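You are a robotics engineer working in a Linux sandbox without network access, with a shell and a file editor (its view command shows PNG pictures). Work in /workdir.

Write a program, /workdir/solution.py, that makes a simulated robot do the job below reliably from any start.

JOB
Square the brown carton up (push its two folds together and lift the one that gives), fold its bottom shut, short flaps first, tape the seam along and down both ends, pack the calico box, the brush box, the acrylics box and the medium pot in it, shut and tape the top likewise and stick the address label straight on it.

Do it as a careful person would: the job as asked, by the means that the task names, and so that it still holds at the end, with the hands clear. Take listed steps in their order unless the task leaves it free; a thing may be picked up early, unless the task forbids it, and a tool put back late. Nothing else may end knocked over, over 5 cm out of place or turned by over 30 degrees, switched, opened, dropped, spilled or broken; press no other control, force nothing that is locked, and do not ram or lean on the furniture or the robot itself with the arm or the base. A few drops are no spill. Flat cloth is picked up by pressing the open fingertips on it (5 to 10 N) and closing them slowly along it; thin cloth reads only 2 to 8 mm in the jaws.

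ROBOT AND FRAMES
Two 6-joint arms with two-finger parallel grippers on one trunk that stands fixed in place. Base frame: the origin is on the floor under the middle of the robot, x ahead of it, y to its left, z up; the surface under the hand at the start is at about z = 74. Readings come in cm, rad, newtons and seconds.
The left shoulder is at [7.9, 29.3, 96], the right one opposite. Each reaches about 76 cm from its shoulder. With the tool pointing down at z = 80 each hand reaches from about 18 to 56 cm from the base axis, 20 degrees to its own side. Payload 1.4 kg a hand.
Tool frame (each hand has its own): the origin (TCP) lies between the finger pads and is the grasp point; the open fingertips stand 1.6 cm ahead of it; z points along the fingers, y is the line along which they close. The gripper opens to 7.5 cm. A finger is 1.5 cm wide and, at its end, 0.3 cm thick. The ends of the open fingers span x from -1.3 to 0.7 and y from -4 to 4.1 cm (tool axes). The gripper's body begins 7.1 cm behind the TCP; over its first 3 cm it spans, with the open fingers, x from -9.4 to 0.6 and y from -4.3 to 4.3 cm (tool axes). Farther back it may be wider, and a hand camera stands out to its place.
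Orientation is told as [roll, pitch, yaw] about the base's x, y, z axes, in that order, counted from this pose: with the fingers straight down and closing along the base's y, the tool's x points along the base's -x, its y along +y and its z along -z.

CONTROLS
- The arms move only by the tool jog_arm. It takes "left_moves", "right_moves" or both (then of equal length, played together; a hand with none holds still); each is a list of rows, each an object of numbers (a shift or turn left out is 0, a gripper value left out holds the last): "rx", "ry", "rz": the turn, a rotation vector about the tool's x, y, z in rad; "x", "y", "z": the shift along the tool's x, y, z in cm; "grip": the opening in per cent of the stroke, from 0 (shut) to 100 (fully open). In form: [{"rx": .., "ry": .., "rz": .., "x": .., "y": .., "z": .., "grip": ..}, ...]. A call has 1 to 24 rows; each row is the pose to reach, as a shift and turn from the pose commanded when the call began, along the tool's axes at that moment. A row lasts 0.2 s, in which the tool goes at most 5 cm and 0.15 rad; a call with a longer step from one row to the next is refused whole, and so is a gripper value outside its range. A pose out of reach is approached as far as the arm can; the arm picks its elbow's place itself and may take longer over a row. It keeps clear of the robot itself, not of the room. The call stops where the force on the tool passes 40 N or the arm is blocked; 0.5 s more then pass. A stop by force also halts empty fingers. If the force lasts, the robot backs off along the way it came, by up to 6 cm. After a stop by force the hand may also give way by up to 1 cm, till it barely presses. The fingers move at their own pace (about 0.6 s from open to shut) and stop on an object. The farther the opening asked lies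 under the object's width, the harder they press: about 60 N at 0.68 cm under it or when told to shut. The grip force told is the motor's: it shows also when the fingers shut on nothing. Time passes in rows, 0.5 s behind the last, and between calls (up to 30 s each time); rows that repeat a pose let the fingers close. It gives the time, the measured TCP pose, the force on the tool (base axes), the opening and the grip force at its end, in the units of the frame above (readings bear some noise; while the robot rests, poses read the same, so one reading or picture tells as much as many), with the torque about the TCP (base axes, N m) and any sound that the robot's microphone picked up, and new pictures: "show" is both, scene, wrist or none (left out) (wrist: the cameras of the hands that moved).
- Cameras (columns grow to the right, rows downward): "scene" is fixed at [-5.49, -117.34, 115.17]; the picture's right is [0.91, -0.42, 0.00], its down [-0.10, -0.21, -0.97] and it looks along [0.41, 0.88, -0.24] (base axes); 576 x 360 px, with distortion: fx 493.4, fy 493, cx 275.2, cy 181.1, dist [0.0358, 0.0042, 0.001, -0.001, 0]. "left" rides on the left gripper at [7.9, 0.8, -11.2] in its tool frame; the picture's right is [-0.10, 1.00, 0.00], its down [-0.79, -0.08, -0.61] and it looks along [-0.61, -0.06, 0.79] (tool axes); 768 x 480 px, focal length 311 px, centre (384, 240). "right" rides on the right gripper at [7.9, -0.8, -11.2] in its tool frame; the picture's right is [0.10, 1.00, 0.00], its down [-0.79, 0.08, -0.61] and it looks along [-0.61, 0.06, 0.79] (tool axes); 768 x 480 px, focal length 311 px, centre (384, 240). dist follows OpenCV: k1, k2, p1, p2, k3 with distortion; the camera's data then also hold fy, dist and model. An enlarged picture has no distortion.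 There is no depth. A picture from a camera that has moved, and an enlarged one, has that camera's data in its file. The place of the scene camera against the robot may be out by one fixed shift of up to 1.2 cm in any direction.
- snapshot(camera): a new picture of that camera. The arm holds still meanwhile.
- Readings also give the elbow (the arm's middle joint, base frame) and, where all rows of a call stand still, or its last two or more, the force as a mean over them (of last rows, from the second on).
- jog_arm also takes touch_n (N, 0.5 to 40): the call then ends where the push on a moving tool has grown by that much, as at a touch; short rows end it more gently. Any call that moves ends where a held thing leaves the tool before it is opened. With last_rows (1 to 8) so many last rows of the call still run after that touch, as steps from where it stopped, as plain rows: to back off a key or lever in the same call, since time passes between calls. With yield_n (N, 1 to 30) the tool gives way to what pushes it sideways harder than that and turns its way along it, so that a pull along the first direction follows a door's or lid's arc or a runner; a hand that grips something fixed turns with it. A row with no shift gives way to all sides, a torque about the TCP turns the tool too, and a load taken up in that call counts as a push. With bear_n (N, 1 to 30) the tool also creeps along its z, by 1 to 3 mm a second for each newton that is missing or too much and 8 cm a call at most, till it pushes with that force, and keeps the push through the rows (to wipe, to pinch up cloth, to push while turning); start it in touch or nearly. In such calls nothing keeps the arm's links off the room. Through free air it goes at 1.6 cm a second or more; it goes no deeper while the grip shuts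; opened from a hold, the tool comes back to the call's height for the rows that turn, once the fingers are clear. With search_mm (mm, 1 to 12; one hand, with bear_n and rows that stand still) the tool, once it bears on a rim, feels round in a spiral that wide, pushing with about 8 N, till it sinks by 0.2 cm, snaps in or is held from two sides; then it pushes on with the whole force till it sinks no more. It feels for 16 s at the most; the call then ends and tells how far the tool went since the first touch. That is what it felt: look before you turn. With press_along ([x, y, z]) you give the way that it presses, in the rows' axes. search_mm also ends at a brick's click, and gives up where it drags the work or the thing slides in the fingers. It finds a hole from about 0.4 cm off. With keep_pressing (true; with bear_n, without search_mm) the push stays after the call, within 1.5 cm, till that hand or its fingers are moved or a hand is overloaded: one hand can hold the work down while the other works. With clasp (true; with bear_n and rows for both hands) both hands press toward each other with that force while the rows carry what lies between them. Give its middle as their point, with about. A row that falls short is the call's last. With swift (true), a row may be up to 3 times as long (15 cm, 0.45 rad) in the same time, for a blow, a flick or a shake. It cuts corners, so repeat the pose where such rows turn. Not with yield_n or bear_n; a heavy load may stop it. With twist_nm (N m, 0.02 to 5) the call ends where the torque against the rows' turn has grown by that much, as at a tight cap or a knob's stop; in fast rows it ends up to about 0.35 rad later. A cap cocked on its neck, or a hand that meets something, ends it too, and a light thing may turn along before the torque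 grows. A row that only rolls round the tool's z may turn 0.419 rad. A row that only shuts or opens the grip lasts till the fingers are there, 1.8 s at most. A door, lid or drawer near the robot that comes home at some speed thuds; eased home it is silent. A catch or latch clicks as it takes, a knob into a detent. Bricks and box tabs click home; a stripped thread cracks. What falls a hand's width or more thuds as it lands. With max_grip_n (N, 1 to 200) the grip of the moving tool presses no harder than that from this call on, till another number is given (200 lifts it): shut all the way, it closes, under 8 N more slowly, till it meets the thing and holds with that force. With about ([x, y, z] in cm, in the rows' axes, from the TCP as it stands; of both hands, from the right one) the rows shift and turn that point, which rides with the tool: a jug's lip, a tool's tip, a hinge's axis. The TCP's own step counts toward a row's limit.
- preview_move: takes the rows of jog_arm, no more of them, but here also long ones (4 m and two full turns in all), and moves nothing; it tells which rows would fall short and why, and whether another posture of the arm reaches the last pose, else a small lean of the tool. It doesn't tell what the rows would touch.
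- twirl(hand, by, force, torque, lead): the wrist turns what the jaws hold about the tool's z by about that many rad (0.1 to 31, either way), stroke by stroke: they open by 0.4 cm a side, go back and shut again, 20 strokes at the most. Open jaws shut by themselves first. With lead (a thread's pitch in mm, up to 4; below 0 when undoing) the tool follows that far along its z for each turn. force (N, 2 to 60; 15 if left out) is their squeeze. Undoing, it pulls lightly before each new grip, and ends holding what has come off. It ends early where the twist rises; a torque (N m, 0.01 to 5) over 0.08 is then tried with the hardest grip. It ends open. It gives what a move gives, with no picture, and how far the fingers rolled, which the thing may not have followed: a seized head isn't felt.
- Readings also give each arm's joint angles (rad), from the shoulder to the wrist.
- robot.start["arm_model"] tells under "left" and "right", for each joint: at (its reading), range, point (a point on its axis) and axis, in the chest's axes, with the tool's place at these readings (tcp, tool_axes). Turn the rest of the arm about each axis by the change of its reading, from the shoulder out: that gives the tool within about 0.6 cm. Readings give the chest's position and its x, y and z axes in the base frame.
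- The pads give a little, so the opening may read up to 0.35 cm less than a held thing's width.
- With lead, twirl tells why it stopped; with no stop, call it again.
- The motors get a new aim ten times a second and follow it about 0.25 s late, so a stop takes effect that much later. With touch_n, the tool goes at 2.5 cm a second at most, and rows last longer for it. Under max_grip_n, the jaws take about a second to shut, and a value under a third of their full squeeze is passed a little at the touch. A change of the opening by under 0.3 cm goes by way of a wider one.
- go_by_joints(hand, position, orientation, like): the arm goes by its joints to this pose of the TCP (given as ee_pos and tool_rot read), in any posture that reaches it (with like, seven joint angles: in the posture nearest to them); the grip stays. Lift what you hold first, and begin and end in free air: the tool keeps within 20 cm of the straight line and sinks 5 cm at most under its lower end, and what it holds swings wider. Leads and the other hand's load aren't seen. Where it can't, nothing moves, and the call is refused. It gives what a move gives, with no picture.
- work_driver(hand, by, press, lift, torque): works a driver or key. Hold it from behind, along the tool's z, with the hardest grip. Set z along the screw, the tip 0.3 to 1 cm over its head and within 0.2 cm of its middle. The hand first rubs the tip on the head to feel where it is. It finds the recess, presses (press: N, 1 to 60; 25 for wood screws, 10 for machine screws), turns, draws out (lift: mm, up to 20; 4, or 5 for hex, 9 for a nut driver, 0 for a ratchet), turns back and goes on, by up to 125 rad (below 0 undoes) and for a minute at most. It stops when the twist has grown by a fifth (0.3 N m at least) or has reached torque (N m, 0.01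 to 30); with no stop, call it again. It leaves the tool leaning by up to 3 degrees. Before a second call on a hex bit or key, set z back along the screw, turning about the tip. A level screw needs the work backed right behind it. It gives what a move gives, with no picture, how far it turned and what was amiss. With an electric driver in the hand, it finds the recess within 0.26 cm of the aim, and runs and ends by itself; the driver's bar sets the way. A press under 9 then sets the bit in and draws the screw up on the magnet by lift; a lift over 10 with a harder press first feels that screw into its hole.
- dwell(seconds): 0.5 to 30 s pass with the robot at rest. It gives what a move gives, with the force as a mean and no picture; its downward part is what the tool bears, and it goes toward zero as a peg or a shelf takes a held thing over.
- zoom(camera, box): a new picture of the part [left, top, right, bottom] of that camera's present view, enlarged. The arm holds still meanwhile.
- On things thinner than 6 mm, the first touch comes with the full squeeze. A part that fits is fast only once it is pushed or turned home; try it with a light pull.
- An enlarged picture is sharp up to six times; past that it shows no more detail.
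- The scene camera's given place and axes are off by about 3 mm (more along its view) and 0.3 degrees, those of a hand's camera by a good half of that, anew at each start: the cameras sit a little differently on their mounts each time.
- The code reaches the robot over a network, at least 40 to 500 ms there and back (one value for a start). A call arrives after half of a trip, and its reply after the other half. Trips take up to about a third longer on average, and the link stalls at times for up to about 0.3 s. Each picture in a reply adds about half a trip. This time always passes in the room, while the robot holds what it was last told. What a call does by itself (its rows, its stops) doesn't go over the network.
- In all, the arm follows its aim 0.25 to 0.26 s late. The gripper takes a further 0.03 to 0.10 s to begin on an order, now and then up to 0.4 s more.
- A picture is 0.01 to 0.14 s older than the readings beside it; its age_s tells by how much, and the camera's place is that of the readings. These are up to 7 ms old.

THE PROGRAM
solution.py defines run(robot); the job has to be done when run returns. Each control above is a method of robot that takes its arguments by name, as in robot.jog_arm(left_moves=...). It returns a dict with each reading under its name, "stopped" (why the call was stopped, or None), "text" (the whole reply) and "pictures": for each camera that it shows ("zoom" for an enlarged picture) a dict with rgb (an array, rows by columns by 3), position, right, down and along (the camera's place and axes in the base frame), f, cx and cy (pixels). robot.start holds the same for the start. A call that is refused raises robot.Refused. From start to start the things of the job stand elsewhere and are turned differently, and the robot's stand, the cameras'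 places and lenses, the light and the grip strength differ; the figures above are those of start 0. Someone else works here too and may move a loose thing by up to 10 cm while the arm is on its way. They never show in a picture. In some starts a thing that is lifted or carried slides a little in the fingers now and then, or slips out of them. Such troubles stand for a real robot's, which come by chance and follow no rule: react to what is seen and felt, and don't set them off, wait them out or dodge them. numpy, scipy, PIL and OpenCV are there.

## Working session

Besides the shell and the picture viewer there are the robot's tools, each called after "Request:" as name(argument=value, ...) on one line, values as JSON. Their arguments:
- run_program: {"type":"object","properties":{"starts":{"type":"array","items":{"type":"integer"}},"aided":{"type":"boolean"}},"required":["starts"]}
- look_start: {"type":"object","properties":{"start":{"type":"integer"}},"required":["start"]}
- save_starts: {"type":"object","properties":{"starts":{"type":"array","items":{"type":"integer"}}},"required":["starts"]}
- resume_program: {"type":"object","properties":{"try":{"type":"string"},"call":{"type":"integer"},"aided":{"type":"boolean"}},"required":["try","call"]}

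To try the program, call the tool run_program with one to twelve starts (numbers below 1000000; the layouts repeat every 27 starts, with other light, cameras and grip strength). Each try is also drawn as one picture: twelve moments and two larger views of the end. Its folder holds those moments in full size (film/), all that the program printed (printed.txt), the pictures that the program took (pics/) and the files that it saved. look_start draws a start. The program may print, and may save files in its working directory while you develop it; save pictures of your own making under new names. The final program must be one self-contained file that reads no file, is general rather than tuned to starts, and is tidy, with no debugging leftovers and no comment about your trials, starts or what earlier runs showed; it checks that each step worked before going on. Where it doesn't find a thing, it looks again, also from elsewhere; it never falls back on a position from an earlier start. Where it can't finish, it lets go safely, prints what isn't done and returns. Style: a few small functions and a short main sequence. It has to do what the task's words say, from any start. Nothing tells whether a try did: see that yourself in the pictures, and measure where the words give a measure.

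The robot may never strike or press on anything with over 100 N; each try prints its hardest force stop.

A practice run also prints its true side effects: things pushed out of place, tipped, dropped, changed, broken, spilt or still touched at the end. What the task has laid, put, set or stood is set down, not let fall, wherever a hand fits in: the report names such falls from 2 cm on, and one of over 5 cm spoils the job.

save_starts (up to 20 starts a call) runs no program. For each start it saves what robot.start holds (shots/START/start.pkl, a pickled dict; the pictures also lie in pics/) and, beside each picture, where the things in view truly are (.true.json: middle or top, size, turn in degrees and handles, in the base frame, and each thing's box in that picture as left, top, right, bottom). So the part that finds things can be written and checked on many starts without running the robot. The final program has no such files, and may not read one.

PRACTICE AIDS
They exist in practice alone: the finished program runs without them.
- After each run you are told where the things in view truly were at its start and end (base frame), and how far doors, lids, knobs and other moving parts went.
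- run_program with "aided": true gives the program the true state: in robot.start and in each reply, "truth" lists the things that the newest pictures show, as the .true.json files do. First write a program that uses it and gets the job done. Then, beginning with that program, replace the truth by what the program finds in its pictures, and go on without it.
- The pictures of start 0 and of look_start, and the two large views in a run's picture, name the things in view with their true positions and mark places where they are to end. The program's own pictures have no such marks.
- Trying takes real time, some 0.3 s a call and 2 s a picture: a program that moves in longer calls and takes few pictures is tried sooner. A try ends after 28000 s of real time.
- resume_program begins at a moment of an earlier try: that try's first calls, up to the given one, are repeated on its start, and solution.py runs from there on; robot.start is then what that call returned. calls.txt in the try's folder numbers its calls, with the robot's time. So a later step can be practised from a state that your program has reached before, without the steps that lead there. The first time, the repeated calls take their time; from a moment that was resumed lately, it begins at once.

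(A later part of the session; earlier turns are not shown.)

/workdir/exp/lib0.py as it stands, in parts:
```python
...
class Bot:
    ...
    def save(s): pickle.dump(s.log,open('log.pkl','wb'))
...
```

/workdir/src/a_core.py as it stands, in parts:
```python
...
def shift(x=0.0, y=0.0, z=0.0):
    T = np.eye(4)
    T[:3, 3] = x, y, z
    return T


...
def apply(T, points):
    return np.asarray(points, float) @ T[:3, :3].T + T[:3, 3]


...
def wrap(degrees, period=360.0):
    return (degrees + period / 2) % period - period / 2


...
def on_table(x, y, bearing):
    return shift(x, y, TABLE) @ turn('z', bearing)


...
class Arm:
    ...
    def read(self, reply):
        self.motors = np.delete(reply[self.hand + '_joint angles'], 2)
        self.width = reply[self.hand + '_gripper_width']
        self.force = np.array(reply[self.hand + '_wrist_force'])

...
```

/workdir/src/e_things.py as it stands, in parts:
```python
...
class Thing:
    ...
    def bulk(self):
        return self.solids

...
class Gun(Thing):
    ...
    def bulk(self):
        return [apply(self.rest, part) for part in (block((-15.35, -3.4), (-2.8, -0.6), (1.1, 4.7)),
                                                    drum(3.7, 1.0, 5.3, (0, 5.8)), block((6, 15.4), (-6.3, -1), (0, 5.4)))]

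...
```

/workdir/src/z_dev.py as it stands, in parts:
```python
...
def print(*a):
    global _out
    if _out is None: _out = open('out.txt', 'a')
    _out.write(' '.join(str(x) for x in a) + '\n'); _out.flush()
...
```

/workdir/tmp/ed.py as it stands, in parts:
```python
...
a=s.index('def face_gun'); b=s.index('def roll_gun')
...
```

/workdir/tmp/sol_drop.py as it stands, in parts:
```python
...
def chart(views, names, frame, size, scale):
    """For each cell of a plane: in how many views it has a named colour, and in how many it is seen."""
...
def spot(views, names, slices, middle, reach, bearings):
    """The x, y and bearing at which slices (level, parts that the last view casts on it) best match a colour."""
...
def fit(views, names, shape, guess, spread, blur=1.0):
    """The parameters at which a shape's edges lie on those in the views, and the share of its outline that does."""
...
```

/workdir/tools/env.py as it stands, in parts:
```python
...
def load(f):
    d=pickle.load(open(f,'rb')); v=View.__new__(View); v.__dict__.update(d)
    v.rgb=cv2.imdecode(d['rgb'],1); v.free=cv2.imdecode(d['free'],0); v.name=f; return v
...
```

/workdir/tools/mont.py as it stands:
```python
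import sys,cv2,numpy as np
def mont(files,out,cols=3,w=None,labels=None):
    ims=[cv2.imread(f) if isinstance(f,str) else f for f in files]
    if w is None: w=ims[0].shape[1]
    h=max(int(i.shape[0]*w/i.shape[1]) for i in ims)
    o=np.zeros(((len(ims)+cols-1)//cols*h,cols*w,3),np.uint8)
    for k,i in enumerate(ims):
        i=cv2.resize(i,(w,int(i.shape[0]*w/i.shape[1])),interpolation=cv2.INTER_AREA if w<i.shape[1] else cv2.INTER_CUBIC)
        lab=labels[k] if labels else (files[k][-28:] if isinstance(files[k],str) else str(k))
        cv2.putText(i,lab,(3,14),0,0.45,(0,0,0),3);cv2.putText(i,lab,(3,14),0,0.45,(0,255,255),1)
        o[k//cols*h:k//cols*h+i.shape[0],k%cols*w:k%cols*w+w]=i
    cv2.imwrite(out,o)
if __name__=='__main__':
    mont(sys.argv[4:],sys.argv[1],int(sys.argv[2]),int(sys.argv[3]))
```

```bash
cd /workdir && cat src/d_see.py | sed -n 1,125p; sed -n 59,66p src/z_dev.py; sed -n 92,110p src/z_dev.py; ls runs/130_start25/v | tail -32 | tr '\n' ' '; grep -E 'find' runs/130_start25/out.txt | sed -n '12,24p' | cut -c1-90;  grep -E 'find|Mis' runs/130_start18/out.txt | tail -12 | cut -c1-90; grep -E 'find|Mis|quart' runs/130_start16/out.txt | sed -n '24,46p' | cut -c1-90
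```

```text
# ---------------------------------------------------------------- finding shapes in pictures

TINTS = {'table': (-0.19, 0.18, 0.8), 'card': (0.15, -0.27, 0.7), 'tape': (0.36, -0.55, 0.6),
         'cream': (-0.04, -0.07, 1.15), 'red': (0.75, -0.1, 0.55), 'blue': (-0.52, 0.48, 0.4),
         'green': (-0.55, -0.3, 0.4), 'white': (-0.1, 0.12, 1.35), 'black': (-0.07, 0.09, 0.15),
         'grey': (0.01, -0.01, 0.15)}   # log red and blue over green, and log brightness, against the gripper


def tint(rgb):
    return np.log(rgb + 4.0) @ np.array([[1, 0, 1 / 3], [-1, -1, 1 / 3], [0, 1, 1 / 3]])


def likeness(view, rgb, names):
    """How likely it is that pixels of a view have one of the named colours."""
    weights = np.array([1, 1, 0.25]) / 0.07
    known = np.array(list(TINTS.values())) * weights
    odds = (tint(rgb) - tint(view.grey)) * weights @ known.T - (known ** 2).sum(1) / 2
    odds = np.exp(odds - odds.max(-1, keepdims=True))
    return odds @ np.isin(list(TINTS), names) / odds.sum(-1)


def chart(views, names, frame, size, scale):
    """For each cell of a plane: in how many views it has a named colour, and in how many it is seen."""
    votes, seen = np.zeros((2, int(size[1] * scale), int(size[0] * scale)), np.float32)
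    for view in views:
        flat, valid = view.flatten(frame, size, scale)
        votes[valid > 0] += likeness(view, flat[valid > 0], names)
        seen += valid > 0
    return votes, seen


def tape_contrast(view, K, x, z=0.0):
    """How much the colour by the seam differs from that of the card beside it, at a place of the carton's mouth."""
    pixels = view.project(apply(K, lattice([x], (-1, 1, -4.2, 4.2), [z + 0.35])))
    colours = tint(np.array([cv2.getRectSubPix(view.rgb, (3, 3), pixel).mean((0, 1)) for pixel in pixels]))
    return np.linalg.norm([0.5, 0.5, -0.5, -0.5] @ colours * [1, 1, 0.3])


def prism(outline, low, high):
    return np.array([[x, y, z] for z in (low, high) for x, y in outline], float)


def block(xs, ys, zs):
    return prism([(xs[0], ys[0]), (xs[1], ys[0]), (xs[1], ys[1]), (xs[0], ys[1])], *zs)


def drum(x, y, radius, zs):
    return prism([(x, y) + radius * toward(a, 0)[:2] for a in range(0, 360, 20)], *zs)


def spot(views, names, slices, middle, reach, bearings):
    """The x, y and bearing at which slices (level, parts that the last view casts on it) best match a colour."""
    scale, last = 2, views[-1]
    shadows = [[[last.cast(apply(on_table(*middle[:2], bearing), part), TABLE + z) - middle[:2] for part in parts]
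                for z, parts in slices] for bearing in bearings]
    half = int(max(np.abs(part).max() for shadow in shadows for parts in shadow for part in parts)) + 3
    corner, size = np.subtract(middle[:2], reach + half), [2 * (reach + half)] * 2
    charts = [chart(views, names, shift(*corner, TABLE + z), size, scale) for z, _ in slices]
    charts = [(votes - 0.4 * seen) / (seen + 0.5) for votes, seen in charts]
    found = []
    for bearing, shadow in zip(bearings, shadows):
        score = 0
        for evidence, parts in zip(charts, shadow):
            inside = np.zeros([2 * half * scale + 1] * 2, np.float32)
            for part in parts:
                paint(inside, (part + half) * scale, 1)
            rim = cv2.dilate(inside, cv2.getStructuringElement(cv2.MORPH_ELLIPSE, (7, 7))) - inside
            score = score + cv2.matchTemplate(evidence, inside / inside.sum() - rim / rim.sum(), cv2.TM_CCORR)
        _, best, _, cell = cv2.minMaxLoc(score)
        found.append((best, *corner + half + np.array(cell) / scale, bearing))
    return max(found)[1:]


def first_hit(solids, eye, rays):
    """How far along each ray it meets the first of some prisms."""
    nearest = np.full(len(rays), np.inf)
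    for solid in solids:
        low, high = np.split(solid, 2)
        up = high[:1] - low[:1]
        normals = unit(np.r_[np.cross(np.roll(low, -1, 0) - low, up), up, -up])
        slopes = rays @ normals.T + 1e-12
        meets = (((np.r_[low, high[:1], low[:1]] - eye) * normals).sum(1) - 0.02) / slopes
        enter, leave = np.where(slopes < 0, meets, 0).max(1), np.where(slopes > 0, meets, np.inf).min(1)
        nearest = np.where(enter < leave, np.minimum(nearest, enter), nearest)
    return nearest


def edge_marks(solids, spacing):
    """Marks along the edges of prisms, as weights of their corners, and the like for the edges' directions."""
    corners, marks, along, first = np.concatenate(solids), [], [], 0
    pick = np.eye(len(corners))
    for n in (len(solid) // 2 for solid in solids):
        for i in range(n):
            for a, b in first + np.array([(i, (i + 1) % n), (n + i, n + (i + 1) % n), (i, n + i)][:2 + (n == 4)]):
                count = round(np.linalg.norm(corners[a] - corners[b]) / spacing)
                marks += [pick[a] + (pick[b] - pick[a]) * (k + 0.5) / count for k in range(count)]
                along += [pick[b] - pick[a]] * count
        first += 2 * n
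    return np.array(marks), np.array(along)


def edges_near(view, names, solids, points, along, span):
    """Which edge marks a view sees, their normals, which lie on the outline, and edge strength across them."""
    eye, pixels = view.T[:3, 3], view.project(points)
    normals = unit(view.project(points + 0.01 * along) - pixels + 1e-9)[:, ::-1] * [1, -1]
    ahead, behind = (np.isfinite(first_hit(solids, eye, view.rays(pixels + s * normals))) for s in (1.5, -1.5))
    normals[ahead] *= -1
    grid = (pixels[:, None] + normals[:, None] * np.arange(-span - 3, span + 4)[:, None]).astype(np.float32)
    rgb = cv2.remap(view.rgb, grid, None, cv2.INTER_LINEAR).astype(float)
    free = cv2.remap(view.free, grid, None, cv2.INTER_NEAREST) > 0
    seen = (first_hit(solids, eye, points - eye) > 1) & free[:, span] & free[:, span + 6]
    like, outline = likeness(view, rgb, names), ahead != behind
    step = np.linalg.norm(rgb[:, 4:-2] - rgb[:, 2:-4], axis=2) * free[:, 6:] * free[:, :-6]
    peak = cv2.dilate(step, np.ones((1, 5)))
    sides = like[:, :-6] * np.where(outline[:, None], 1 - 0.8 * like[:, 6:], 0.5 * like[:, 6:])
    return seen, normals, outline, sides * (step / (peak + 1e-6)) ** 4 * np.tanh((peak / 20) ** 2)


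def fit(views, names, shape, guess, spread, blur=1.0):
    """The parameters at which a shape's edges lie on those in the views, and the share of its outline that does."""
    values = np.array(guess, float)
    marks, along = edge_marks(shape(values), 0.5 if len(shape(values)) < 3 else 1.0)
    for width in np.geomspace(blur, 0.2, 9):
def keep(tag, view):
    R = G['rec']; os.makedirs('v', exist_ok=True)
    cv2.imwrite(f'v/{R.n:03d}_{tag}.jpg', view.rgb[:, :, ::-1], [1, 95])
    d = dict(view.__dict__); d['arm'] = None; d['hand'] = view.arm.hand if view.arm else None; d['truth'] = {k: R.truth[k] for k in R.fresh}
    d['poses'] = {h: a.pose for h, a in G['rig'].arms.items()}; d['joints'] = {h: a.joints for h, a in G['rig'].arms.items()}; d['widths'] = {h: a.width for h, a in G['rig'].arms.items()}
    d['rgb'] = cv2.imencode('.png', view.rgb)[1]; d['free'] = cv2.imencode('.png', view.free)[1]
    d = {k: v for k, v in d.items() if not k.startswith('_')}
    pickle.dump(d, open(f'v/{R.n:03d}_{tag}.pkl', 'wb'))
def _hook(cls):
    f = cls.find
    def find(th, views, reach, *a):
        k = dict(flaps=getattr(th, 'stance', 0) % 2)
        if G.get('dry') and len(views) < 8: return True
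        t = time.process_time(); ok = f(th, views, reach, *a); tv = true_values(th)
        if len(views) < 8: views[-1].info = th.name, th.values.copy(), getattr(th, 'stance', ''), ok; keep('f' + th.name[:3], views[-1])
        if len(views) < 8 or not ok: print(f"[{G['rec'].n}] find {th.name[:6]} {'' if ok else 'FAILED'} s{G['support']:.2f} {_v(th.values[:4])} {_v(th.values[4:8], 0) if k.get('flaps') else ''}", '' if tv is None else f'err {_v(th.values[:len(tv)] - tv)}', state().split('W')[-1] if k.get('flaps') else '')
        return ok
    cls.find = find
_hook(Thing); _hook(Carton)
def _gunfind(th, views, reach, *a, f=Gun.find):
    if G.get('dry') and len(views) < 8:
        if len(views) == 3: th.__init__(th.values, max(th.quarters - 1, 0))
        return True
    ok = f(th, views, reach, *a)
    if th.quarters: print('   quarters', th.quarters, 'true tilt', G['rec'].truth.get('red tape gun', {}).get('tilt'))
    return ok
Gun.find = _gunfind
080_ftap.jpg 080_ftap.pkl 086_ftap.jpg 086_ftap.pkl 090_ftap.jpg 090_ftap.pkl 092_ftap.jpg 092_ftap.pkl 094_ftap.jpg 094_ftap.pkl 095_mishap_s.jpg 095_mishap_s.pkl 104_ftap.jpg 104_ftap.pkl 106_ftap.jpg 106_ftap.pkl 108_ftap.jpg 108_ftap.pkl 110_ftap.jpg 110_ftap.pkl 113_mishap_s.jpg 113_mishap_s.pkl 122_ftap.jpg 122_ftap.pkl 124_ftap.jpg 124_ftap.pkl 126_ftap.jpg 126_ftap.pkl 130_ftap.jpg 130_ftap.pkl 131_mishap_s.jpg 131_mishap_s.pkl [86] find tape g FAILED s0.17 43.5,-60.5,23.9  err -5.6,3.4,1.9 
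[90] find tape g FAILED s0.31 43.5,-60.5,23.9  err -5.6,3.4,1.9 
[90] find tape g FAILED s0.33 43.5,-60.5,23.9  err -5.6,3.4,1.9 
[90] find tape g FAILED s0.44 43.5,-60.5,23.9  err -5.6,3.4,1.9 
[92] find tape g FAILED s0.34 43.5,-60.5,23.9  err -5.6,3.4,1.9 
[94] find tape g FAILED s0.27 43.5,-60.5,23.9  err -5.6,3.4,1.9 
[104] find tape g FAILED s0.18 43.5,-60.5,23.9  err -5.6,3.4,1.9 
[106] find tape g FAILED s0.16 43.5,-60.5,23.9  err -5.6,3.4,1.9 
[106] find tape g FAILED s0.43 43.5,-60.5,23.9  err -5.6,3.4,1.9 
[108] find tape g FAILED s0.26 43.5,-60.5,23.9  err -5.6,3.4,1.9 
[108] find tape g FAILED s0.38 43.5,-60.5,23.9  err -5.6,3.4,1.9 
[108] find tape g FAILED s0.44 43.5,-60.5,23.9  err -5.6,3.4,1.9 
[110] find tape g FAILED s0.35 43.5,-60.5,23.9  err -5.6,3.4,1.9 
[63] find tape g  s0.59 72.7,-53.6,-121.2  err 1.9,-2.2,.8 
[74] find tape g  s0.55 59.0,-53.0,-128.6  err 2.1,-1.9,-2.6 
[83] find tape g  s0.45 56.5,-48.5,-60.5  err 2.4,1.9,-.5 
[88] find tape g  s0.53 56.2,-50.4,-33.9  err 3.3,.7,-4.9 
[90] find tape g  s0.62 54.0,-48.2,-30.1  err 1.1,2.9,-1.1 
Mishap: the tape gun is no longer where it was.
[100] find tape g  s0.64 56.0,-50.6,-33.9  err 3.1,.5,-4.9 
[102] find tape g  s0.62 54.1,-48.3,-29.2  err 1.2,2.8,-.2 
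Mishap: the tape gun is no longer where it was.
[112] find tape g  s0.65 54.0,-48.0,-28.7  err 1.1,3.1,.3 
[114] find tape g  s0.62 54.0,-48.3,-29.6  err 1.1,2.8,-.6 
Mishap: the tape gun is not in the fingers.
[121] find tape g FAILED s0.00 77.2,-56.6,-207.7  err 24.8,-11.9,175.3 
[124] find tape g FAILED s0.00 77.2,-56.6,-207.7  err 24.8,-11.9,175.3 
[124] find tape g FAILED s0.00 77.2,-56.6,-207.7  err 24.8,-11.9,175.3 
[129] find tape g FAILED s0.00 77.2,-56.6,-207.7  err 24.8,-11.9,175.3 
Mishap: the tape gun is not to be found.
[139] find tape g FAILED s0.00 77.2,-56.6,-207.7  err 24.8,-11.9,175.3 
[142] find tape g FAILED s0.00 77.2,-56.6,-207.7  err 24.8,-11.9,175.3 
[145] find tape g FAILED s0.00 77.2,-56.6,-207.7  err 24.8,-11.9,175.3 
[145] find tape g FAILED s0.00 77.2,-56.6,-207.7  err 24.8,-11.9,175.3 
[145] find tape g FAILED s0.00 77.2,-56.6,-207.7  err 24.8,-11.9,175.3 
[150] find tape g FAILED s0.00 77.2,-56.6,-207.7  err 24.8,-11.9,175.3 
Mishap: the tape gun is not to be found.
[160] find tape g FAILED s0.00 77.2,-56.6,-207.7  err 24.8,-11.9,175.3 
[163] find tape g FAILED s0.00 77.2,-56.6,-207.7  err 24.8,-11.9,175.3 
[166] find tape g FAILED s0.00 77.2,-56.6,-207.7  err 24.8,-11.9,175.3 
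[166] find tape g FAILED s0.00 77.2,-56.6,-207.7  err 24.8,-11.9,175.3 
[166] find tape g FAILED s0.00 77.2,-56.6,-207.7  err 24.8,-11.9,175.3 
[171] find tape g FAILED s0.00 77.2,-56.6,-207.7  err 24.8,-11.9,175.3 
Mishap: the tape gun is not to be found.
```

```bash
cd /workdir && sed -n 125,144p src/d_see.py; cat tools/t_gunviews.py | head -30; grep -n "def " tools/env.py; python3 - <<'E'
from PIL import Image, ImageDraw
import glob
fs=['130_start25/v/086','130_start25/v/090','130_start25/v/080','130_start18/v/088','130_start18/v/090','130_start18/v/083','129_start243/v/212','129_start243/v/214','130_start16/v/11[0-9]']
W=512;H=320; c=Image.new('RGB',(3*W,3*H))
for i,f in enumerate(fs):
    g=sorted(glob.glob(f'runs/{f}_ftap.jpg'))[0]; im=Image.open(g).resize((W,H)); ImageDraw.Draw(im).text((2,2),g,fill=(0,255,255)); c.paste(im,(i%3*W,i//3*H))
c.save('tmp/m.png')
E
```

```text
    for width in np.geomspace(blur, 0.2, 9):
        solids = shape(values)
        corners = np.concatenate(solids)
        points = marks @ corners
        nudged = np.array([marks @ np.concatenate(shape(values + 0.01 * e)) for e in np.diag(spread)])
        normal, pull, support = np.eye(len(values)), (guess - values) / spread, []
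        for view in views:
            scale = view.K[0, 0] / np.maximum(apply(inv(view.T), points)[:, 2:], 8)
            span = int(min(2.2 * width * np.median(scale), 40)) + 3
            seen, normals, outline, strength = edges_near(view, names, solids, points, along @ corners, span)
            offsets = np.arange(-span, span + 1) / scale
            odds = strength * np.exp(-offsets ** 2 / (2 * (width ** 2 + scale ** -2))) * seen[:, None]
            trust = odds.sum(1) / (odds.sum(1) + 0.4)
            miss = (odds * offsets).sum(1) / (odds.sum(1) + 1e-9)
            J = ((view.project(nudged) - view.project(points)) * normals).sum(2).T / scale / 0.01
            normal += J.T * trust @ J / (1.5 * width) ** 2
            pull += J.T * trust @ miss / (1.5 * width) ** 2
            support += list(trust[seen & outline] > 0.4)
        values += 1.3 * np.linalg.solve(normal, pull) * spread
    return values, sum(support) / (len(support) + 8)
import glob,pickle,collections
out=collections.OrderedDict()
for f in sorted(glob.glob('runs/1[01]*/v/*ftap.pkl')):
    d=pickle.load(open(f,'rb')); t=d['truth'].get('red tape gun')
    if t and t['tilt']>8: out.setdefault((f.split('/')[1],tuple(round(x) for x in t['centre']),round(t['yaw']),round(t['tilt'])),[]).append(f.split('/')[-1][:3])
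for k,v in out.items(): print(k,v[:8],len(v))
7:def load(f):
10:def start(s): return pickle.load(open(f'/workdir/shots/{s}/start.pkl','rb'))
11:def truth0(s):
16:def draw_box(im,v,T,size,col=(0,255,0),k=1):
21:def draw_line(im,v,P,col=(0,255,0),closed=False,k=1):
24:def survey_views(d):
```

View /workdir/tmp/m.png

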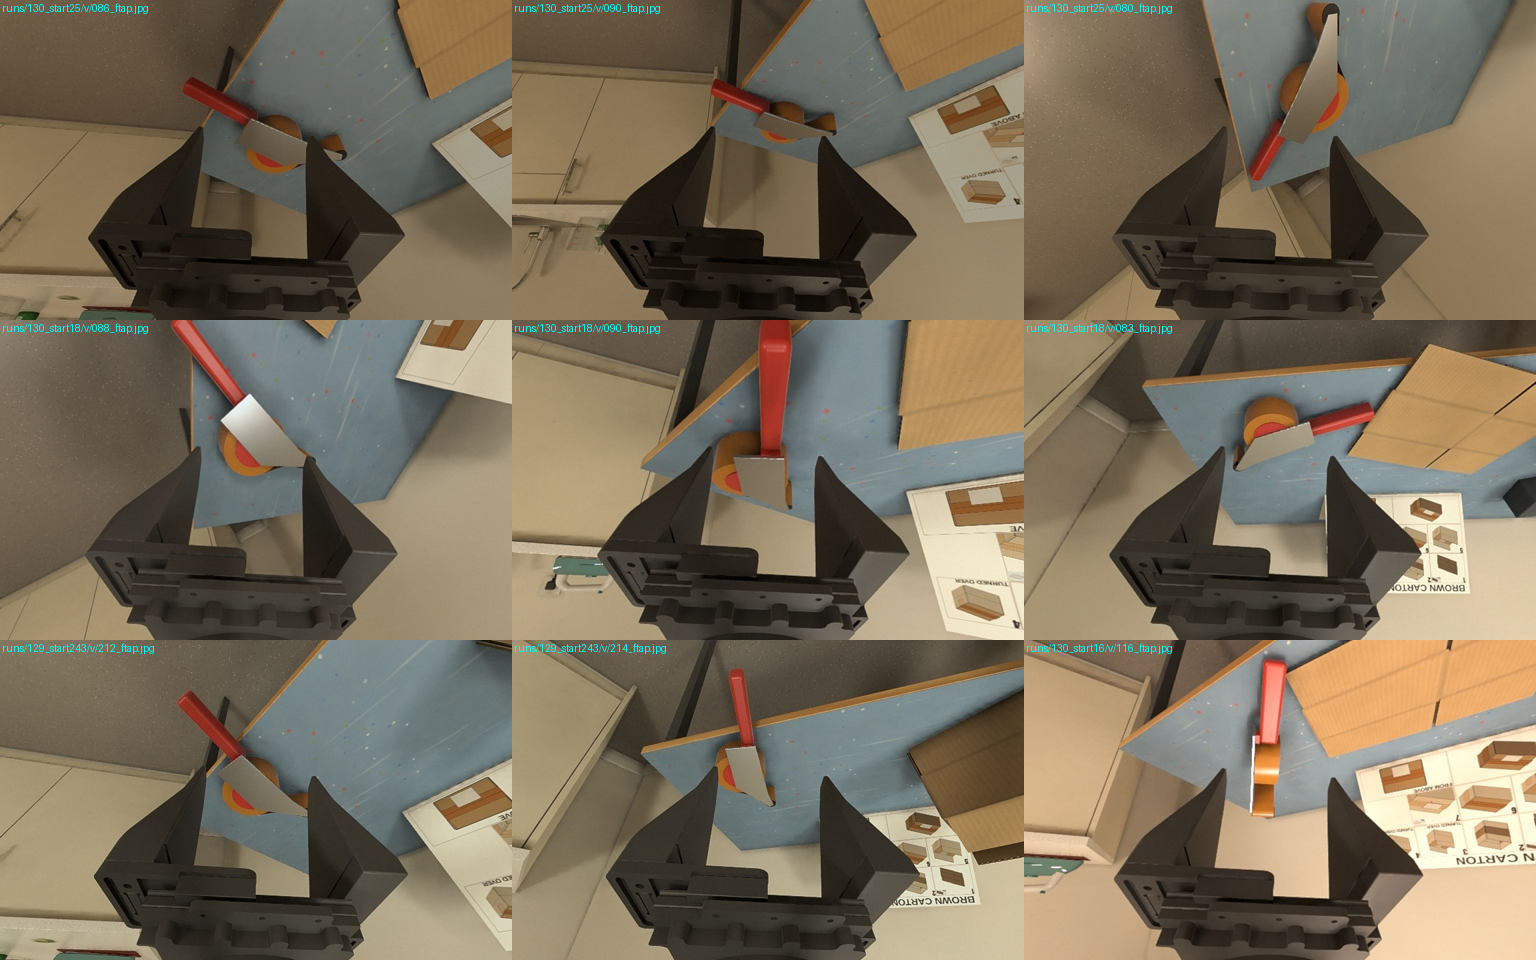

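```bash
cd /workdir && cat > tmp/t3.py <<'E'
exec(open('tools/env.py').read())
import sys,time,collections
D=[]; cnt=collections.Counter()
for f in sorted(glob.glob('runs/129_*/v/*ftap.pkl')+glob.glob('runs/130_*/v/*ftap.pkl')):
    t=pickle.load(open(f,'rb'))['truth'].get('red tape gun')
    if not t: continue
    q=2 if t['tilt']>170 else 1 if abs(t['tilt']-90)<3 and abs(t['centre'][2]-78.9)<.3 else 0
    key=f.split('/')[1],tuple(t['centre']); cnt[key]+=1
    if q==int(sys.argv[1]) and cnt[key]<=3: D.append((f,np.r_[apply(on_table(*t['centre'][:2],t['yaw']),[[0,0,0],[-.7,1.7,0],[0,3.4,0]][q])[:2],t['yaw']]))
Q=int(sys.argv[1])
class G2(Gun):
    def fits(self,views,reach):
        h=self.solids[0]; bearings=self.values[2]+np.arange(-90,90,6)
        place=spot(views,['red'],[(h[:,2].mean(),[h])],self.values,reach+8,bearings)
        flipped=np.r_[apply(on_table(*place),2*h.mean(0))[:2],place[2]+180]
        return [fit(views[-4:],self.colours,self.shape,np.array(g),np.array([1,1,6]),0.6) for g in (self.values,place,flipped)]
rng=np.random.default_rng(0); R=[]
for f,tv in D[::1+len(D)//70]:
    v=load(f); g0=tv+rng.normal(0,1,3)*[3,3,12]; o=[]
    x,s=fit([v],Gun(tv,Q).colours,Gun(tv,Q).shape,tv,np.array([1,1,6]),.6); o.append((s,np.hypot(*(x-tv)[:2]),abs(wrap(x[2]-tv[2]))))
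    for C in (Gun,G2):
        x,s=max(C(g0,Q).fits([v],12),key=lambda a:a[1]); o.append((s,np.hypot(*(x-tv)[:2]),abs(wrap(x[2]-tv[2]))))
    R.append(o)
    if o[2][1]>2 or o[2][0]<.4: print(f[5:-9],np.round(o,2).tolist())
R=np.array(R); good=(R[...,1]<2)&(R[...,2]<7); acc=R[...,0]>.4
print(Q,len(R),'good',(good&acc).sum(0),'false',(~good&acc).sum(0),'median s',np.median(R[...,0],0))
E
time (python3 tmp/t3.py 2 > tmp/o2 & python3 tmp/t3.py 1 > tmp/o1; wait); tail -22 tmp/o2; tail -12 tmp/o1
```

```text
129_start196/v/189 [[0.51, 0.23, 0.43], [0.51, 0.23, 0.74], [0.29, 0.41, 3.6]]
129_start196/v/214 [[0.68, 0.31, 1.04], [0.68, 0.32, 1.09], [0.82, 21.82, 179.87]]
129_start196/v/278 [[0.57, 0.3, 0.47], [0.57, 0.3, 0.47], [0.63, 22.76, 179.07]]
129_start196/v/300 [[0.6, 0.35, 1.44], [0.42, 1.71, 0.2], [0.75, 21.59, 177.64]]
129_start240/v/210 [[0.45, 0.43, 0.93], [0.35, 11.91, 174.15], [0.19, 2.23, 3.05]]
129_start240/v/230 [[0.58, 0.47, 1.12], [0.29, 11.04, 161.91], [0.56, 19.88, 177.72]]
129_start240/v/248 [[0.72, 0.27, 1.5], [0.7, 0.2, 1.12], [0.75, 21.91, 178.64]]
129_start240/v/297 [[0.69, 0.18, 0.24], [0.73, 0.52, 1.87], [0.66, 18.19, 179.43]]
129_start243/v/216 [[0.65, 0.75, 1.73], [0.27, 11.18, 167.06], [0.44, 2.21, 0.27]]
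129_start25/v/224 [[0.56, 0.45, 0.11], [0.56, 0.47, 0.24], [0.55, 19.73, 177.07]]
129_start4/v/245 [[0.59, 0.46, 2.82], [0.4, 12.83, 171.82], [0.67, 22.14, 177.23]]
129_start6/v/294 [[0.63, 0.31, 1.14], [0.62, 0.31, 1.23], [0.47, 21.18, 155.81]]
129_start6/v/317 [[0.4, 0.76, 2.8], [0.44, 2.67, 4.41], [0.78, 19.34, 176.54]]
130_start0/v/077 [[0.68, 1.18, 4.26], [0.7, 1.23, 4.3], [0.61, 17.32, 179.69]]
130_start15/v/078 [[0.54, 0.27, 0.37], [0.51, 2.63, 2.22], [0.79, 19.21, 177.89]]
130_start16/v/081 [[0.66, 1.39, 5.11], [0.53, 5.55, 6.62], [0.67, 16.44, 179.28]]
130_start18/v/063 [[0.58, 1.05, 0.79], [0.6, 1.08, 0.76], [0.81, 21.16, 177.03]]
130_start18/v/090 [[0.59, 0.61, 0.74], [0.59, 0.57, 1.14], [0.7, 17.87, 179.4]]
130_start23/v/082 [[0.54, 0.59, 0.16], [0.56, 2.79, 3.63], [0.85, 19.91, 179.75]]
130_start24/v/084 [[0.55, 0.15, 0.45], [0.55, 0.16, 0.45], [0.39, 1.19, 5.66]]
130_start25/v/080 [[0.65, 0.59, 1.13], [0.65, 0.6, 1.18], [0.74, 20.69, 175.86]]
2 52 good [48 39 25] false [ 0  7 20] median s [0.58 0.56 0.59]
129_start25/v/292 [[0.29, 0.77, 0.11], [0.32, 8.25, 66.52], [0.21, 4.55, 6.62]]
129_start4/v/262 [[0.53, 0.45, 0.12], [0.46, 1.39, 0.03], [0.42, 16.01, 169.95]]
129_start6/v/335 [[0.6, 0.31, 0.62], [0.5, 1.25, 0.8], [0.26, 4.38, 5.62]]
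130_start0/v/091 [[0.5, 0.36, 0.12], [0.26, 7.22, 6.45], [0.48, 12.56, 177.22]]
130_start15/v/095 [[0.48, 0.31, 0.29], [0.13, 3.71, 17.83], [0.47, 16.78, 171.68]]
130_start15/v/109 [[0.45, 0.85, 3.12], [0.54, 4.08, 179.04], [0.65, 15.57, 178.19]]
130_start15/v/113 [[0.51, 0.37, 0.29], [0.34, 9.6, 6.22], [0.49, 15.25, 173.71]]
130_start16/v/096 [[0.57, 0.35, 2.21], [0.59, 1.34, 1.89], [0.66, 17.56, 175.37]]
130_start16/v/121 [[0.21, 0.44, 1.44], [0.33, 0.69, 0.31], [0.12, 10.01, 111.74]]
130_start16/v/124 [[0.59, 0.51, 0.68], [0.51, 15.57, 178.01], [0.02, 24.92, 60.05]]
130_start24/v/103 [[0.49, 0.02, 0.73], [0.32, 4.14, 157.4], [0.4, 14.68, 174.08]]
1 34 good [30 16 11] false [ 0  3 12] median s [0.53 0.49 0.47]
real	0m20.633s
user	0m32.418s
sys	0m0.420s
```

```bash
cd /workdir && python3 - <<'E'
s=open('tmp/t3.py').read()
a=s.index('class G2'); b=s.index('rng=')
s=s[:a]+'''class G2(Gun):
    def orange(self,views,place):
        roll=apply(on_table(*place),self.bulk()[1]); m=roll.mean(0)
        votes,seen=chart(views,['tape'],shift(*m-[5,5,0]),(10,10),2)
        return votes.mean()
    def fits(self,views,reach):
        if not self.quarters: return super().fits(views,reach)
        h=self.solids[0]; m=h.mean(0); bearings=self.values[2]+np.arange(0,360,6)
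        at=spot(views,['red'],[(m[2],[h-m*[1,1,0]])],apply(self.pose,m),reach+4,bearings)
        ways=[np.r_[apply(on_table(*at[:2],b),-m)[:2],b] for b in (at[2],at[2]-180)]
        place=max(ways,key=lambda p:self.orange(views,p))
        return [fit(views[-4:],self.colours,self.shape,np.array(g),np.array([1,1,6]),0.6) for g in (self.values,place)]
'''+s[b:]
s=s.replace("    R.append(o)\n","    R.append(o); K.append([[max(s for _,s in C(g0,k).fits([v],12)) for k in range(4)] for C in (Gun,G2)])\n").replace("R=[]","R=[]; K=[]")
s+="K=np.array(K); print([np.bincount(K[:,i].argmax(1),minlength=4) for i in (0,1)], np.median(K,0).round(2))\n"
open('tmp/t3.py','w').write(s)
E
time (python3 tmp/t3.py 2 > tmp/o2 & python3 tmp/t3.py 1 > tmp/o1; wait); tail -14 tmp/o2; tail -14 tmp/o1
```

```text
129_start243/v/212 [[0.63, 0.26, 2.49], [0.63, 0.26, 2.54], [0.39, 1.46, 0.04]]
129_start25/v/224 [[0.56, 0.45, 0.11], [0.56, 0.47, 0.24], [0.43, 2.66, 3.93]]
129_start6/v/294 [[0.63, 0.31, 1.14], [0.62, 0.31, 1.23], [0.25, 2.6, 14.14]]
129_start6/v/317 [[0.4, 0.76, 2.8], [0.44, 2.67, 4.41], [0.45, 3.02, 3.66]]
130_start0/v/053 [[0.59, 0.54, 0.36], [0.59, 0.54, 0.36], [0.24, 2.25, 10.87]]
130_start0/v/077 [[0.68, 1.18, 4.26], [0.7, 1.23, 4.3], [0.57, 4.86, 5.41]]
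130_start15/v/078 [[0.54, 0.27, 0.37], [0.51, 2.63, 2.22], [0.52, 2.58, 2.34]]
130_start16/v/081 [[0.66, 1.39, 5.11], [0.53, 5.55, 6.62], [0.47, 5.03, 0.55]]
130_start18/v/090 [[0.59, 0.61, 0.74], [0.59, 0.57, 1.14], [0.47, 2.1, 4.85]]
130_start23/v/082 [[0.54, 0.59, 0.16], [0.56, 2.79, 3.63], [0.54, 2.84, 3.69]]
130_start24/v/084 [[0.55, 0.15, 0.45], [0.55, 0.16, 0.45], [0.5, 2.59, 2.74]]
2 52 good [48 39 31] false [ 0  7 11] median s [0.58 0.56 0.53]
[array([ 4,  2, 44,  2]), array([ 5,  3, 44,  0])] [[0.35 0.29 0.56 0.33]
 [0.35 0.28 0.53 0.27]]
129_start25/v/292 [[0.29, 0.77, 0.11], [0.32, 8.25, 66.52], [0.21, 4.55, 6.62]]
129_start4/v/262 [[0.53, 0.45, 0.12], [0.46, 1.39, 0.03], [0.39, 3.82, 5.28]]
129_start6/v/335 [[0.6, 0.31, 0.62], [0.5, 1.25, 0.8], [0.26, 4.38, 5.62]]
130_start0/v/091 [[0.5, 0.36, 0.12], [0.26, 7.22, 6.45], [0.39, 8.65, 4.1]]
130_start15/v/095 [[0.48, 0.31, 0.29], [0.13, 3.71, 17.83], [0.41, 4.08, 6.35]]
130_start15/v/109 [[0.45, 0.85, 3.12], [0.54, 4.08, 179.04], [0.55, 4.28, 3.02]]
130_start15/v/113 [[0.51, 0.37, 0.29], [0.34, 9.6, 6.22], [0.3, 5.36, 3.09]]
130_start16/v/106 [[0.51, 0.2, 0.61], [0.27, 4.72, 18.28], [0.38, 1.78, 12.07]]
130_start16/v/121 [[0.21, 0.44, 1.44], [0.33, 0.69, 0.31], [0.0, 2.33, 12.38]]
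130_start16/v/124 [[0.59, 0.51, 0.68], [0.51, 15.57, 178.01], [0.19, 8.55, 135.22]]
130_start24/v/103 [[0.49, 0.02, 0.73], [0.32, 4.14, 157.4], [0.33, 5.41, 3.84]]
1 34 good [30 16 11] false [0 3 5] median s [0.53 0.49 0.39]
[array([ 1, 14,  2, 17]), array([ 2, 12,  6, 14])] [[0.36 0.49 0.38 0.44]
 [0.36 0.39 0.34 0.43]]
real	1m35.349s
user	2m37.961s
sys	0m0.260s
```

```bash
cd /workdir && cat final && grep -n "def locate" -A48 src/f_bench.py && grep -n "class Gun" -A130 src/e_things.py
```

```text
#!/usr/bin/env python3
# build the clean solution.py from src
import glob,re,ast,sys
src=''.join(open(f).read() for f in sorted(glob.glob('/workdir/src/[a-y]_*.py')))
DEV=re.compile(r"(say|shot|keep|checkpoint|note_mishap)\(|print\('|\w+\.info = ")
out=[]
for line in src.split('\n'):
    body=line.lstrip(); indent=line[:len(line)-len(body)]
    parts=body.split('; ')
    if any(DEV.match(p) for p in parts):
        parts=[p for p in parts if not DEV.match(p)]
        if not parts: continue
        assert len(parts)==1,line
        line=indent+parts[0]
    out.append(line.replace(" or G.get('dry')",''))
text=open('/workdir/src/header.txt').read()+'\n'.join(out)
ast.parse(text); assert not re.search(r'\bG[\[.]|_v\(|\b(say|shot|keep|checkpoint|inhand)\(',text)
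open(sys.argv[1] if sys.argv[1:] else '/workdir/solution.py','w').write(text)
print(len(out),'lines; longest',max(map(len,out)),'; over 120:',sum(len(l)>120 for l in out))
50:    def locate(self, thing, *forms, looks=1, first=None):
51-        """Look at a thing; where it is not seen, look again from elsewhere, and then at what was most like it."""
52-        thing.hunch = last = thing.values
53-        for reaches in ((12, 20, 50), (50, 50)):
54-            x, y, *_ = thing.hunch if self.bears(thing.hunch) else last
55-            target, views = np.array([x, y, TABLE + 0.7 * thing.bulk()[0][:, 2].max()]), []
56-            arms = sorted(self.rig.free_arms(), key=lambda arm: (arm is not first) * np.linalg.norm(arm.base - target))
57-            for k, reach in enumerate(reaches):
58-                arm, bearing, back = arms[-(k % 2)], None, k + 2 * (self.rig.right not in arms)
59-                if k == 1 and np.linalg.norm(arm.base - target) > 78:
60-                    arm, bearing = arms[0], heading(target - arms[0].base) + 35 * arms[0].side
61-                views.append(self.look_at(arm, target, (36, 42, 46, 48, 46)[back], (60, 50, 40, 45, 30)[back], bearing))
62-                for skipped in range(len(views) - looks + 1):
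63-                    if thing.find(views[skipped:], reach, *forms) and self.bears(thing.values):
64-                        return thing.pose if np.hypot(*(thing.values - last)[:2]) < 13 else self.locate(thing, *forms)
65-                    thing.values = last
66-        raise Unfinished(f'the {thing.name} is not to be found')
67-
68-    def clearance(self, points, ignored):
69-        return min(thing.distance(points) for thing in self.others(ignored))
70-
71-    def others(self, thing):
72-        return [other for other in self.things if other is not thing]
73-
74-    def places(self, thing, wish, turns, others, margin=1.5, reach=30):
75-        """Places on the bare table that keep clear of others, the nearest to the wished one first."""
76-        steps = np.arange(-reach, reach + 1, 1.5)
77-        changes, foot = lattice(steps, steps, turns), thing.foot()
78-        for values in wish + changes[np.argsort(np.linalg.norm(changes * [1, 1, 0.15], axis=1))]:
79-            points = apply(on_table(*values), foot)
80-            if self.is_bare(points).all() and all(other.distance(points) > margin for other in others):
81-                yield values
82-
83-    def holds(self, thing, T, arms, styles):
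84-        """The arms and styles of grasp that can take a thing at a pose, best first, each with its cost."""
85-        options = []
86-        for arm, (style, cost) in itertools.product(arms, styles.items()):
87-            tool = T @ thing.grasp(*style)
88-            if reaches(arm, tool):
89-                hand = np.r_[arm.outline(tool, thing.size[1] + thing.slack), apply(tool, hull(7.5) - 9 * UP)]
90-                room = min(self.clearance(hand, thing), self.carton.distance(hand) - 0.8)
91-                cost += 8 * max(1 - room, 0) + max(6.5 - arm.body_room(tool), 0) + 0.2 * abs(arm.ik(tool)[0][5])
92-                options.append((cost, arm, style))
93-        return sorted(options, key=lambda option: option[0])
94-
95-    def plan(self, thing, places):
96-        """An arm and a grasp that take a thing to one of the first places, or None."""
97-        options = self.holds(thing, thing.pose, self.rig.free_arms(), thing.styles())
98-        options = [(arm, thing.grasp(*style)) for cost, arm, style in options if cost < options[0][0] + 4][:60]
69:class Gun(Thing):
70-    ROLLER = np.array([14.15, -5.05, 2.75])
71-    READY = (58, -50, 48)   # where the right hand takes it best
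72-    weight, grip_force, slack = 4.0, 200, 3.6
73-
74-    def __init__(self, values=(55, -45, 0), quarters=0):
75-        """A fall may leave it rolled by some quarter turns about its handle."""
76-        height, pitch = ((2.9, 0), (6.85, 22), (2.5, 2), (2.9, 7))[quarters]
77-        self.rest = shift(0, -1.7, height) @ turn('y', -pitch) @ turn('x', -90 * quarters) @ shift(0, 1.7, -2.9)
78-        handle = block((-15.35, -6.3 if quarters else -3.4), (-2.8, -0.6), (1.1, 4.7))
79-        roll, roller = drum(3.7, 1.0, 5.3, (0.3, 5.3)), drum(*self.ROLLER[:2], 1.25, (0.3, 5.3))
80-        shown = ([drum(3.7, 1.0, 3.6, (5.2, 5.4))], [roller, roll], [roll[roll[:, 1] > 0.5]], [roll])[quarters]
81-        super().__init__('tape gun', ['red', 'tape'][:1 + quarters], [apply(self.rest, part) for part in [handle] + shown],
82-                         360, values)
83-        self.quarters, self.widths = quarters, (2.3, 3.6)[quarters % 2]
84-
85-    def bulk(self):
86-        return [apply(self.rest, part) for part in (block((-15.35, -3.4), (-2.8, -0.6), (1.1, 4.7)),
87-                                                    drum(3.7, 1.0, 5.3, (0, 5.8)), block((6, 15.4), (-6.3, -1), (0, 5.4)))]
88-
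89-    @property
90-    def crown(self):
91-        """The top of its roll."""
92-        roll = apply(self.pose, self.bulk()[1])
93-        return np.r_[roll[:, :2].mean(0), roll[:, 2].max() - 0.3]
94-
95-    def slices(self):
96-        return [(solid[:, 2].mean(), [solid]) for solid in self.solids] if self.quarters else super().slices()
97-
98-    def find(self, views, reach, least=0.6):
99-        """It takes three views to be sure that it has fallen on another side."""
100-        if len(views) < 4 and reach > (6 if self.quarters else 12):
101-            supports = [max(support for _, support in Gun(self.values, k).fits(views, reach)) for k in range(4)]
102-            quarters = np.argmax(supports) * (max(supports) > 0.4)
103-            if quarters not in (0, self.quarters) and len(views) < 3:
104-                return False
105-            self.__init__(self.values, quarters)
106-        return super().find(views, reach, least / (1.5 if self.quarters else 1))
107-
108-    def grasp(self, bearing=0, along=0, lean=0, side=0):
109-        return shift(along - 5.5, -1.7, 2.6) @ turn('y', -lean) @ turn('z', bearing) @ DOWN
110-
111-    def styles(self):
112-        options = itertools.product([-4] if self.quarters else (-0.5, -2, -4), range(20, 56, 5))
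113-        return {(0, along, lean): abs(lean - 30) / 15 - along for along, lean in options}
114-
115-    @staticmethod
116-    def swivelled(place, by):
117-        """Its place after a turn about its heavy end."""
118-        return np.r_[apply(on_table(*place) @ shift(6.5, 1) @ turn('z', by), [-6.5, -1, 0])[:2], place[2] + by]
119-
120-
121-class Label(Thing):
122-    def __init__(self):
123-        super().__init__('address label', ['white'], [block((-4.5, 4.5), (-3, 3), (7.42, 7.52))])
124-
125-    def bulk(self):
126-        return self.solids + [block((-2.1, 9.7), (-6, 6), (0, 7.5))]
127-
128-
129-FAR, LEFT, NEAR, RIGHT = range(4)
130-FLAT, BOTTOM_UP, ON_ITS_SIDE, UPRIGHT, TIPPED_OVER = range(5)
131-
132-
133-class Carton(Thing):
134-    """The carton: x, y and bearing of its middle, then its form: the angles of its walls and four flaps, its stance.
135-
136-    Its x runs along its length, away from the left arm. The four flaps are the bottom's till that is turned down."""
137-
138-    def __init__(self):
139-        self.name, self.colours = 'carton', ['card', 'tape']
140-        self.jammed = False   # whether a short flap has met a long one
141-        self.creased = None   # the stance in which all four flaps have been bent in
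142-        self.values = np.r_[45.0, -20.0, -90.0, 2.0, np.zeros(4), FLAT]
143-
144-    @property
145-    def flaps(self):
146-        return self.values[4:8]
147-
148-    @property
149-    def stance(self):
150-        return round(self.values[8])
151-
152-    @property
153-    def mouth(self):
154-        """The frame between the long flaps' upper hinges."""
155-        return self.body(self.values) @ shift(z=4.8)
156-
157-    def body(self, values):
158-        """The frame in the middle of the walls, with its z toward the four flaps."""
159-        stance = round(values[8])
160-        height = {BOTTOM_UP: 12.4, UPRIGHT: 5.15}.get(stance, 0.35 + 7.5 * np.sin(np.radians(values[3])))
161-        return on_table(*values[:3]) @ shift(z=height) @ turn('x', (90, 0, 90, 0, -90)[stance])
162-
163-    def axle(self, offset):
164-        """A level frame along its length, so far off the middle of its walls."""
165-        return pose(self.body(self.values)[:3, 3], self.pose[:3, :3]) @ shift(*offset)
166-
167-    def form_in(self, stance):
168-        """Its form once it is turned into a stance."""
169-        if self.stance in (FLAT, stance):
170-            return *self.values[3:8], stance
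171-        return 90, *[90 * (stance == BOTTOM_UP)] * 4, stance
172-
173-    def forms(self):
174-        """The forms that it may have after a mishap."""
175-        if self.stance == FLAT:
176-            return [(walls, 0, 0, 0, 0, FLAT) for walls in (2, 25, 50, 75, 105)]
177-        flaps = (0, 0, 0, 0), (62, 0, 0, 0), (62, 0, 50, 0), (85, 0, 85, 30), (87, 36, 87, 50)
178-        if self.creased == self.stance:
179-            flaps = (87, 48, 87, 52), (90, 90, 90, 90)
180-        return [(self.values[3], *angles, self.stance) for angles in flaps if self.stance % 2]
181-
182-    def shape(self, values):
183-        across, solids, others = 7.5 * toward(values[3], 0), [], 90 * (round(values[8]) > BOTTOM_UP)
184-        for side, middle in enumerate(([11, 0, 0], across, [-11, 0, 0], -across)):
185-            half, rim, bearing = (11, 4.8, 90 * side) if side % 2 else (7.5, 4.45, values[3] + 90 * side - 90)
186-            wall = self.body(values) @ shift(*middle) @ turn('z', bearing)
187-            solids.append(apply(wall, block((0, 0.35), (-half, half), (-rim, rim))))
188-            for end, angle in ((0, values[4 + side]), (180, others)):
189-                hinge = wall @ turn('x', end) @ shift(z=rim) @ turn('y', -angle)
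190-                solids.append(apply(hinge, block((0, 0.35), (0.3 - half, half - 0.3), (0, 7.5))))
191-        return solids
192-
193-    def bulk(self):
194-        length, width = np.abs(7.5 * toward(self.values[3], 0)[:2]) + (11.35, 0.35)
195-        if self.stance % 2 == 0:
196-            return [block((-length, length), (-12.3, 12.3), (0, 2 * width))]
197-        top = self.mouth[2, 3] - TABLE + max(7.5 * np.cos(np.radians(self.flaps)).max(), 0.35)
198-        return [block((-length, length), (-width, width), (0, top))]
199-
```

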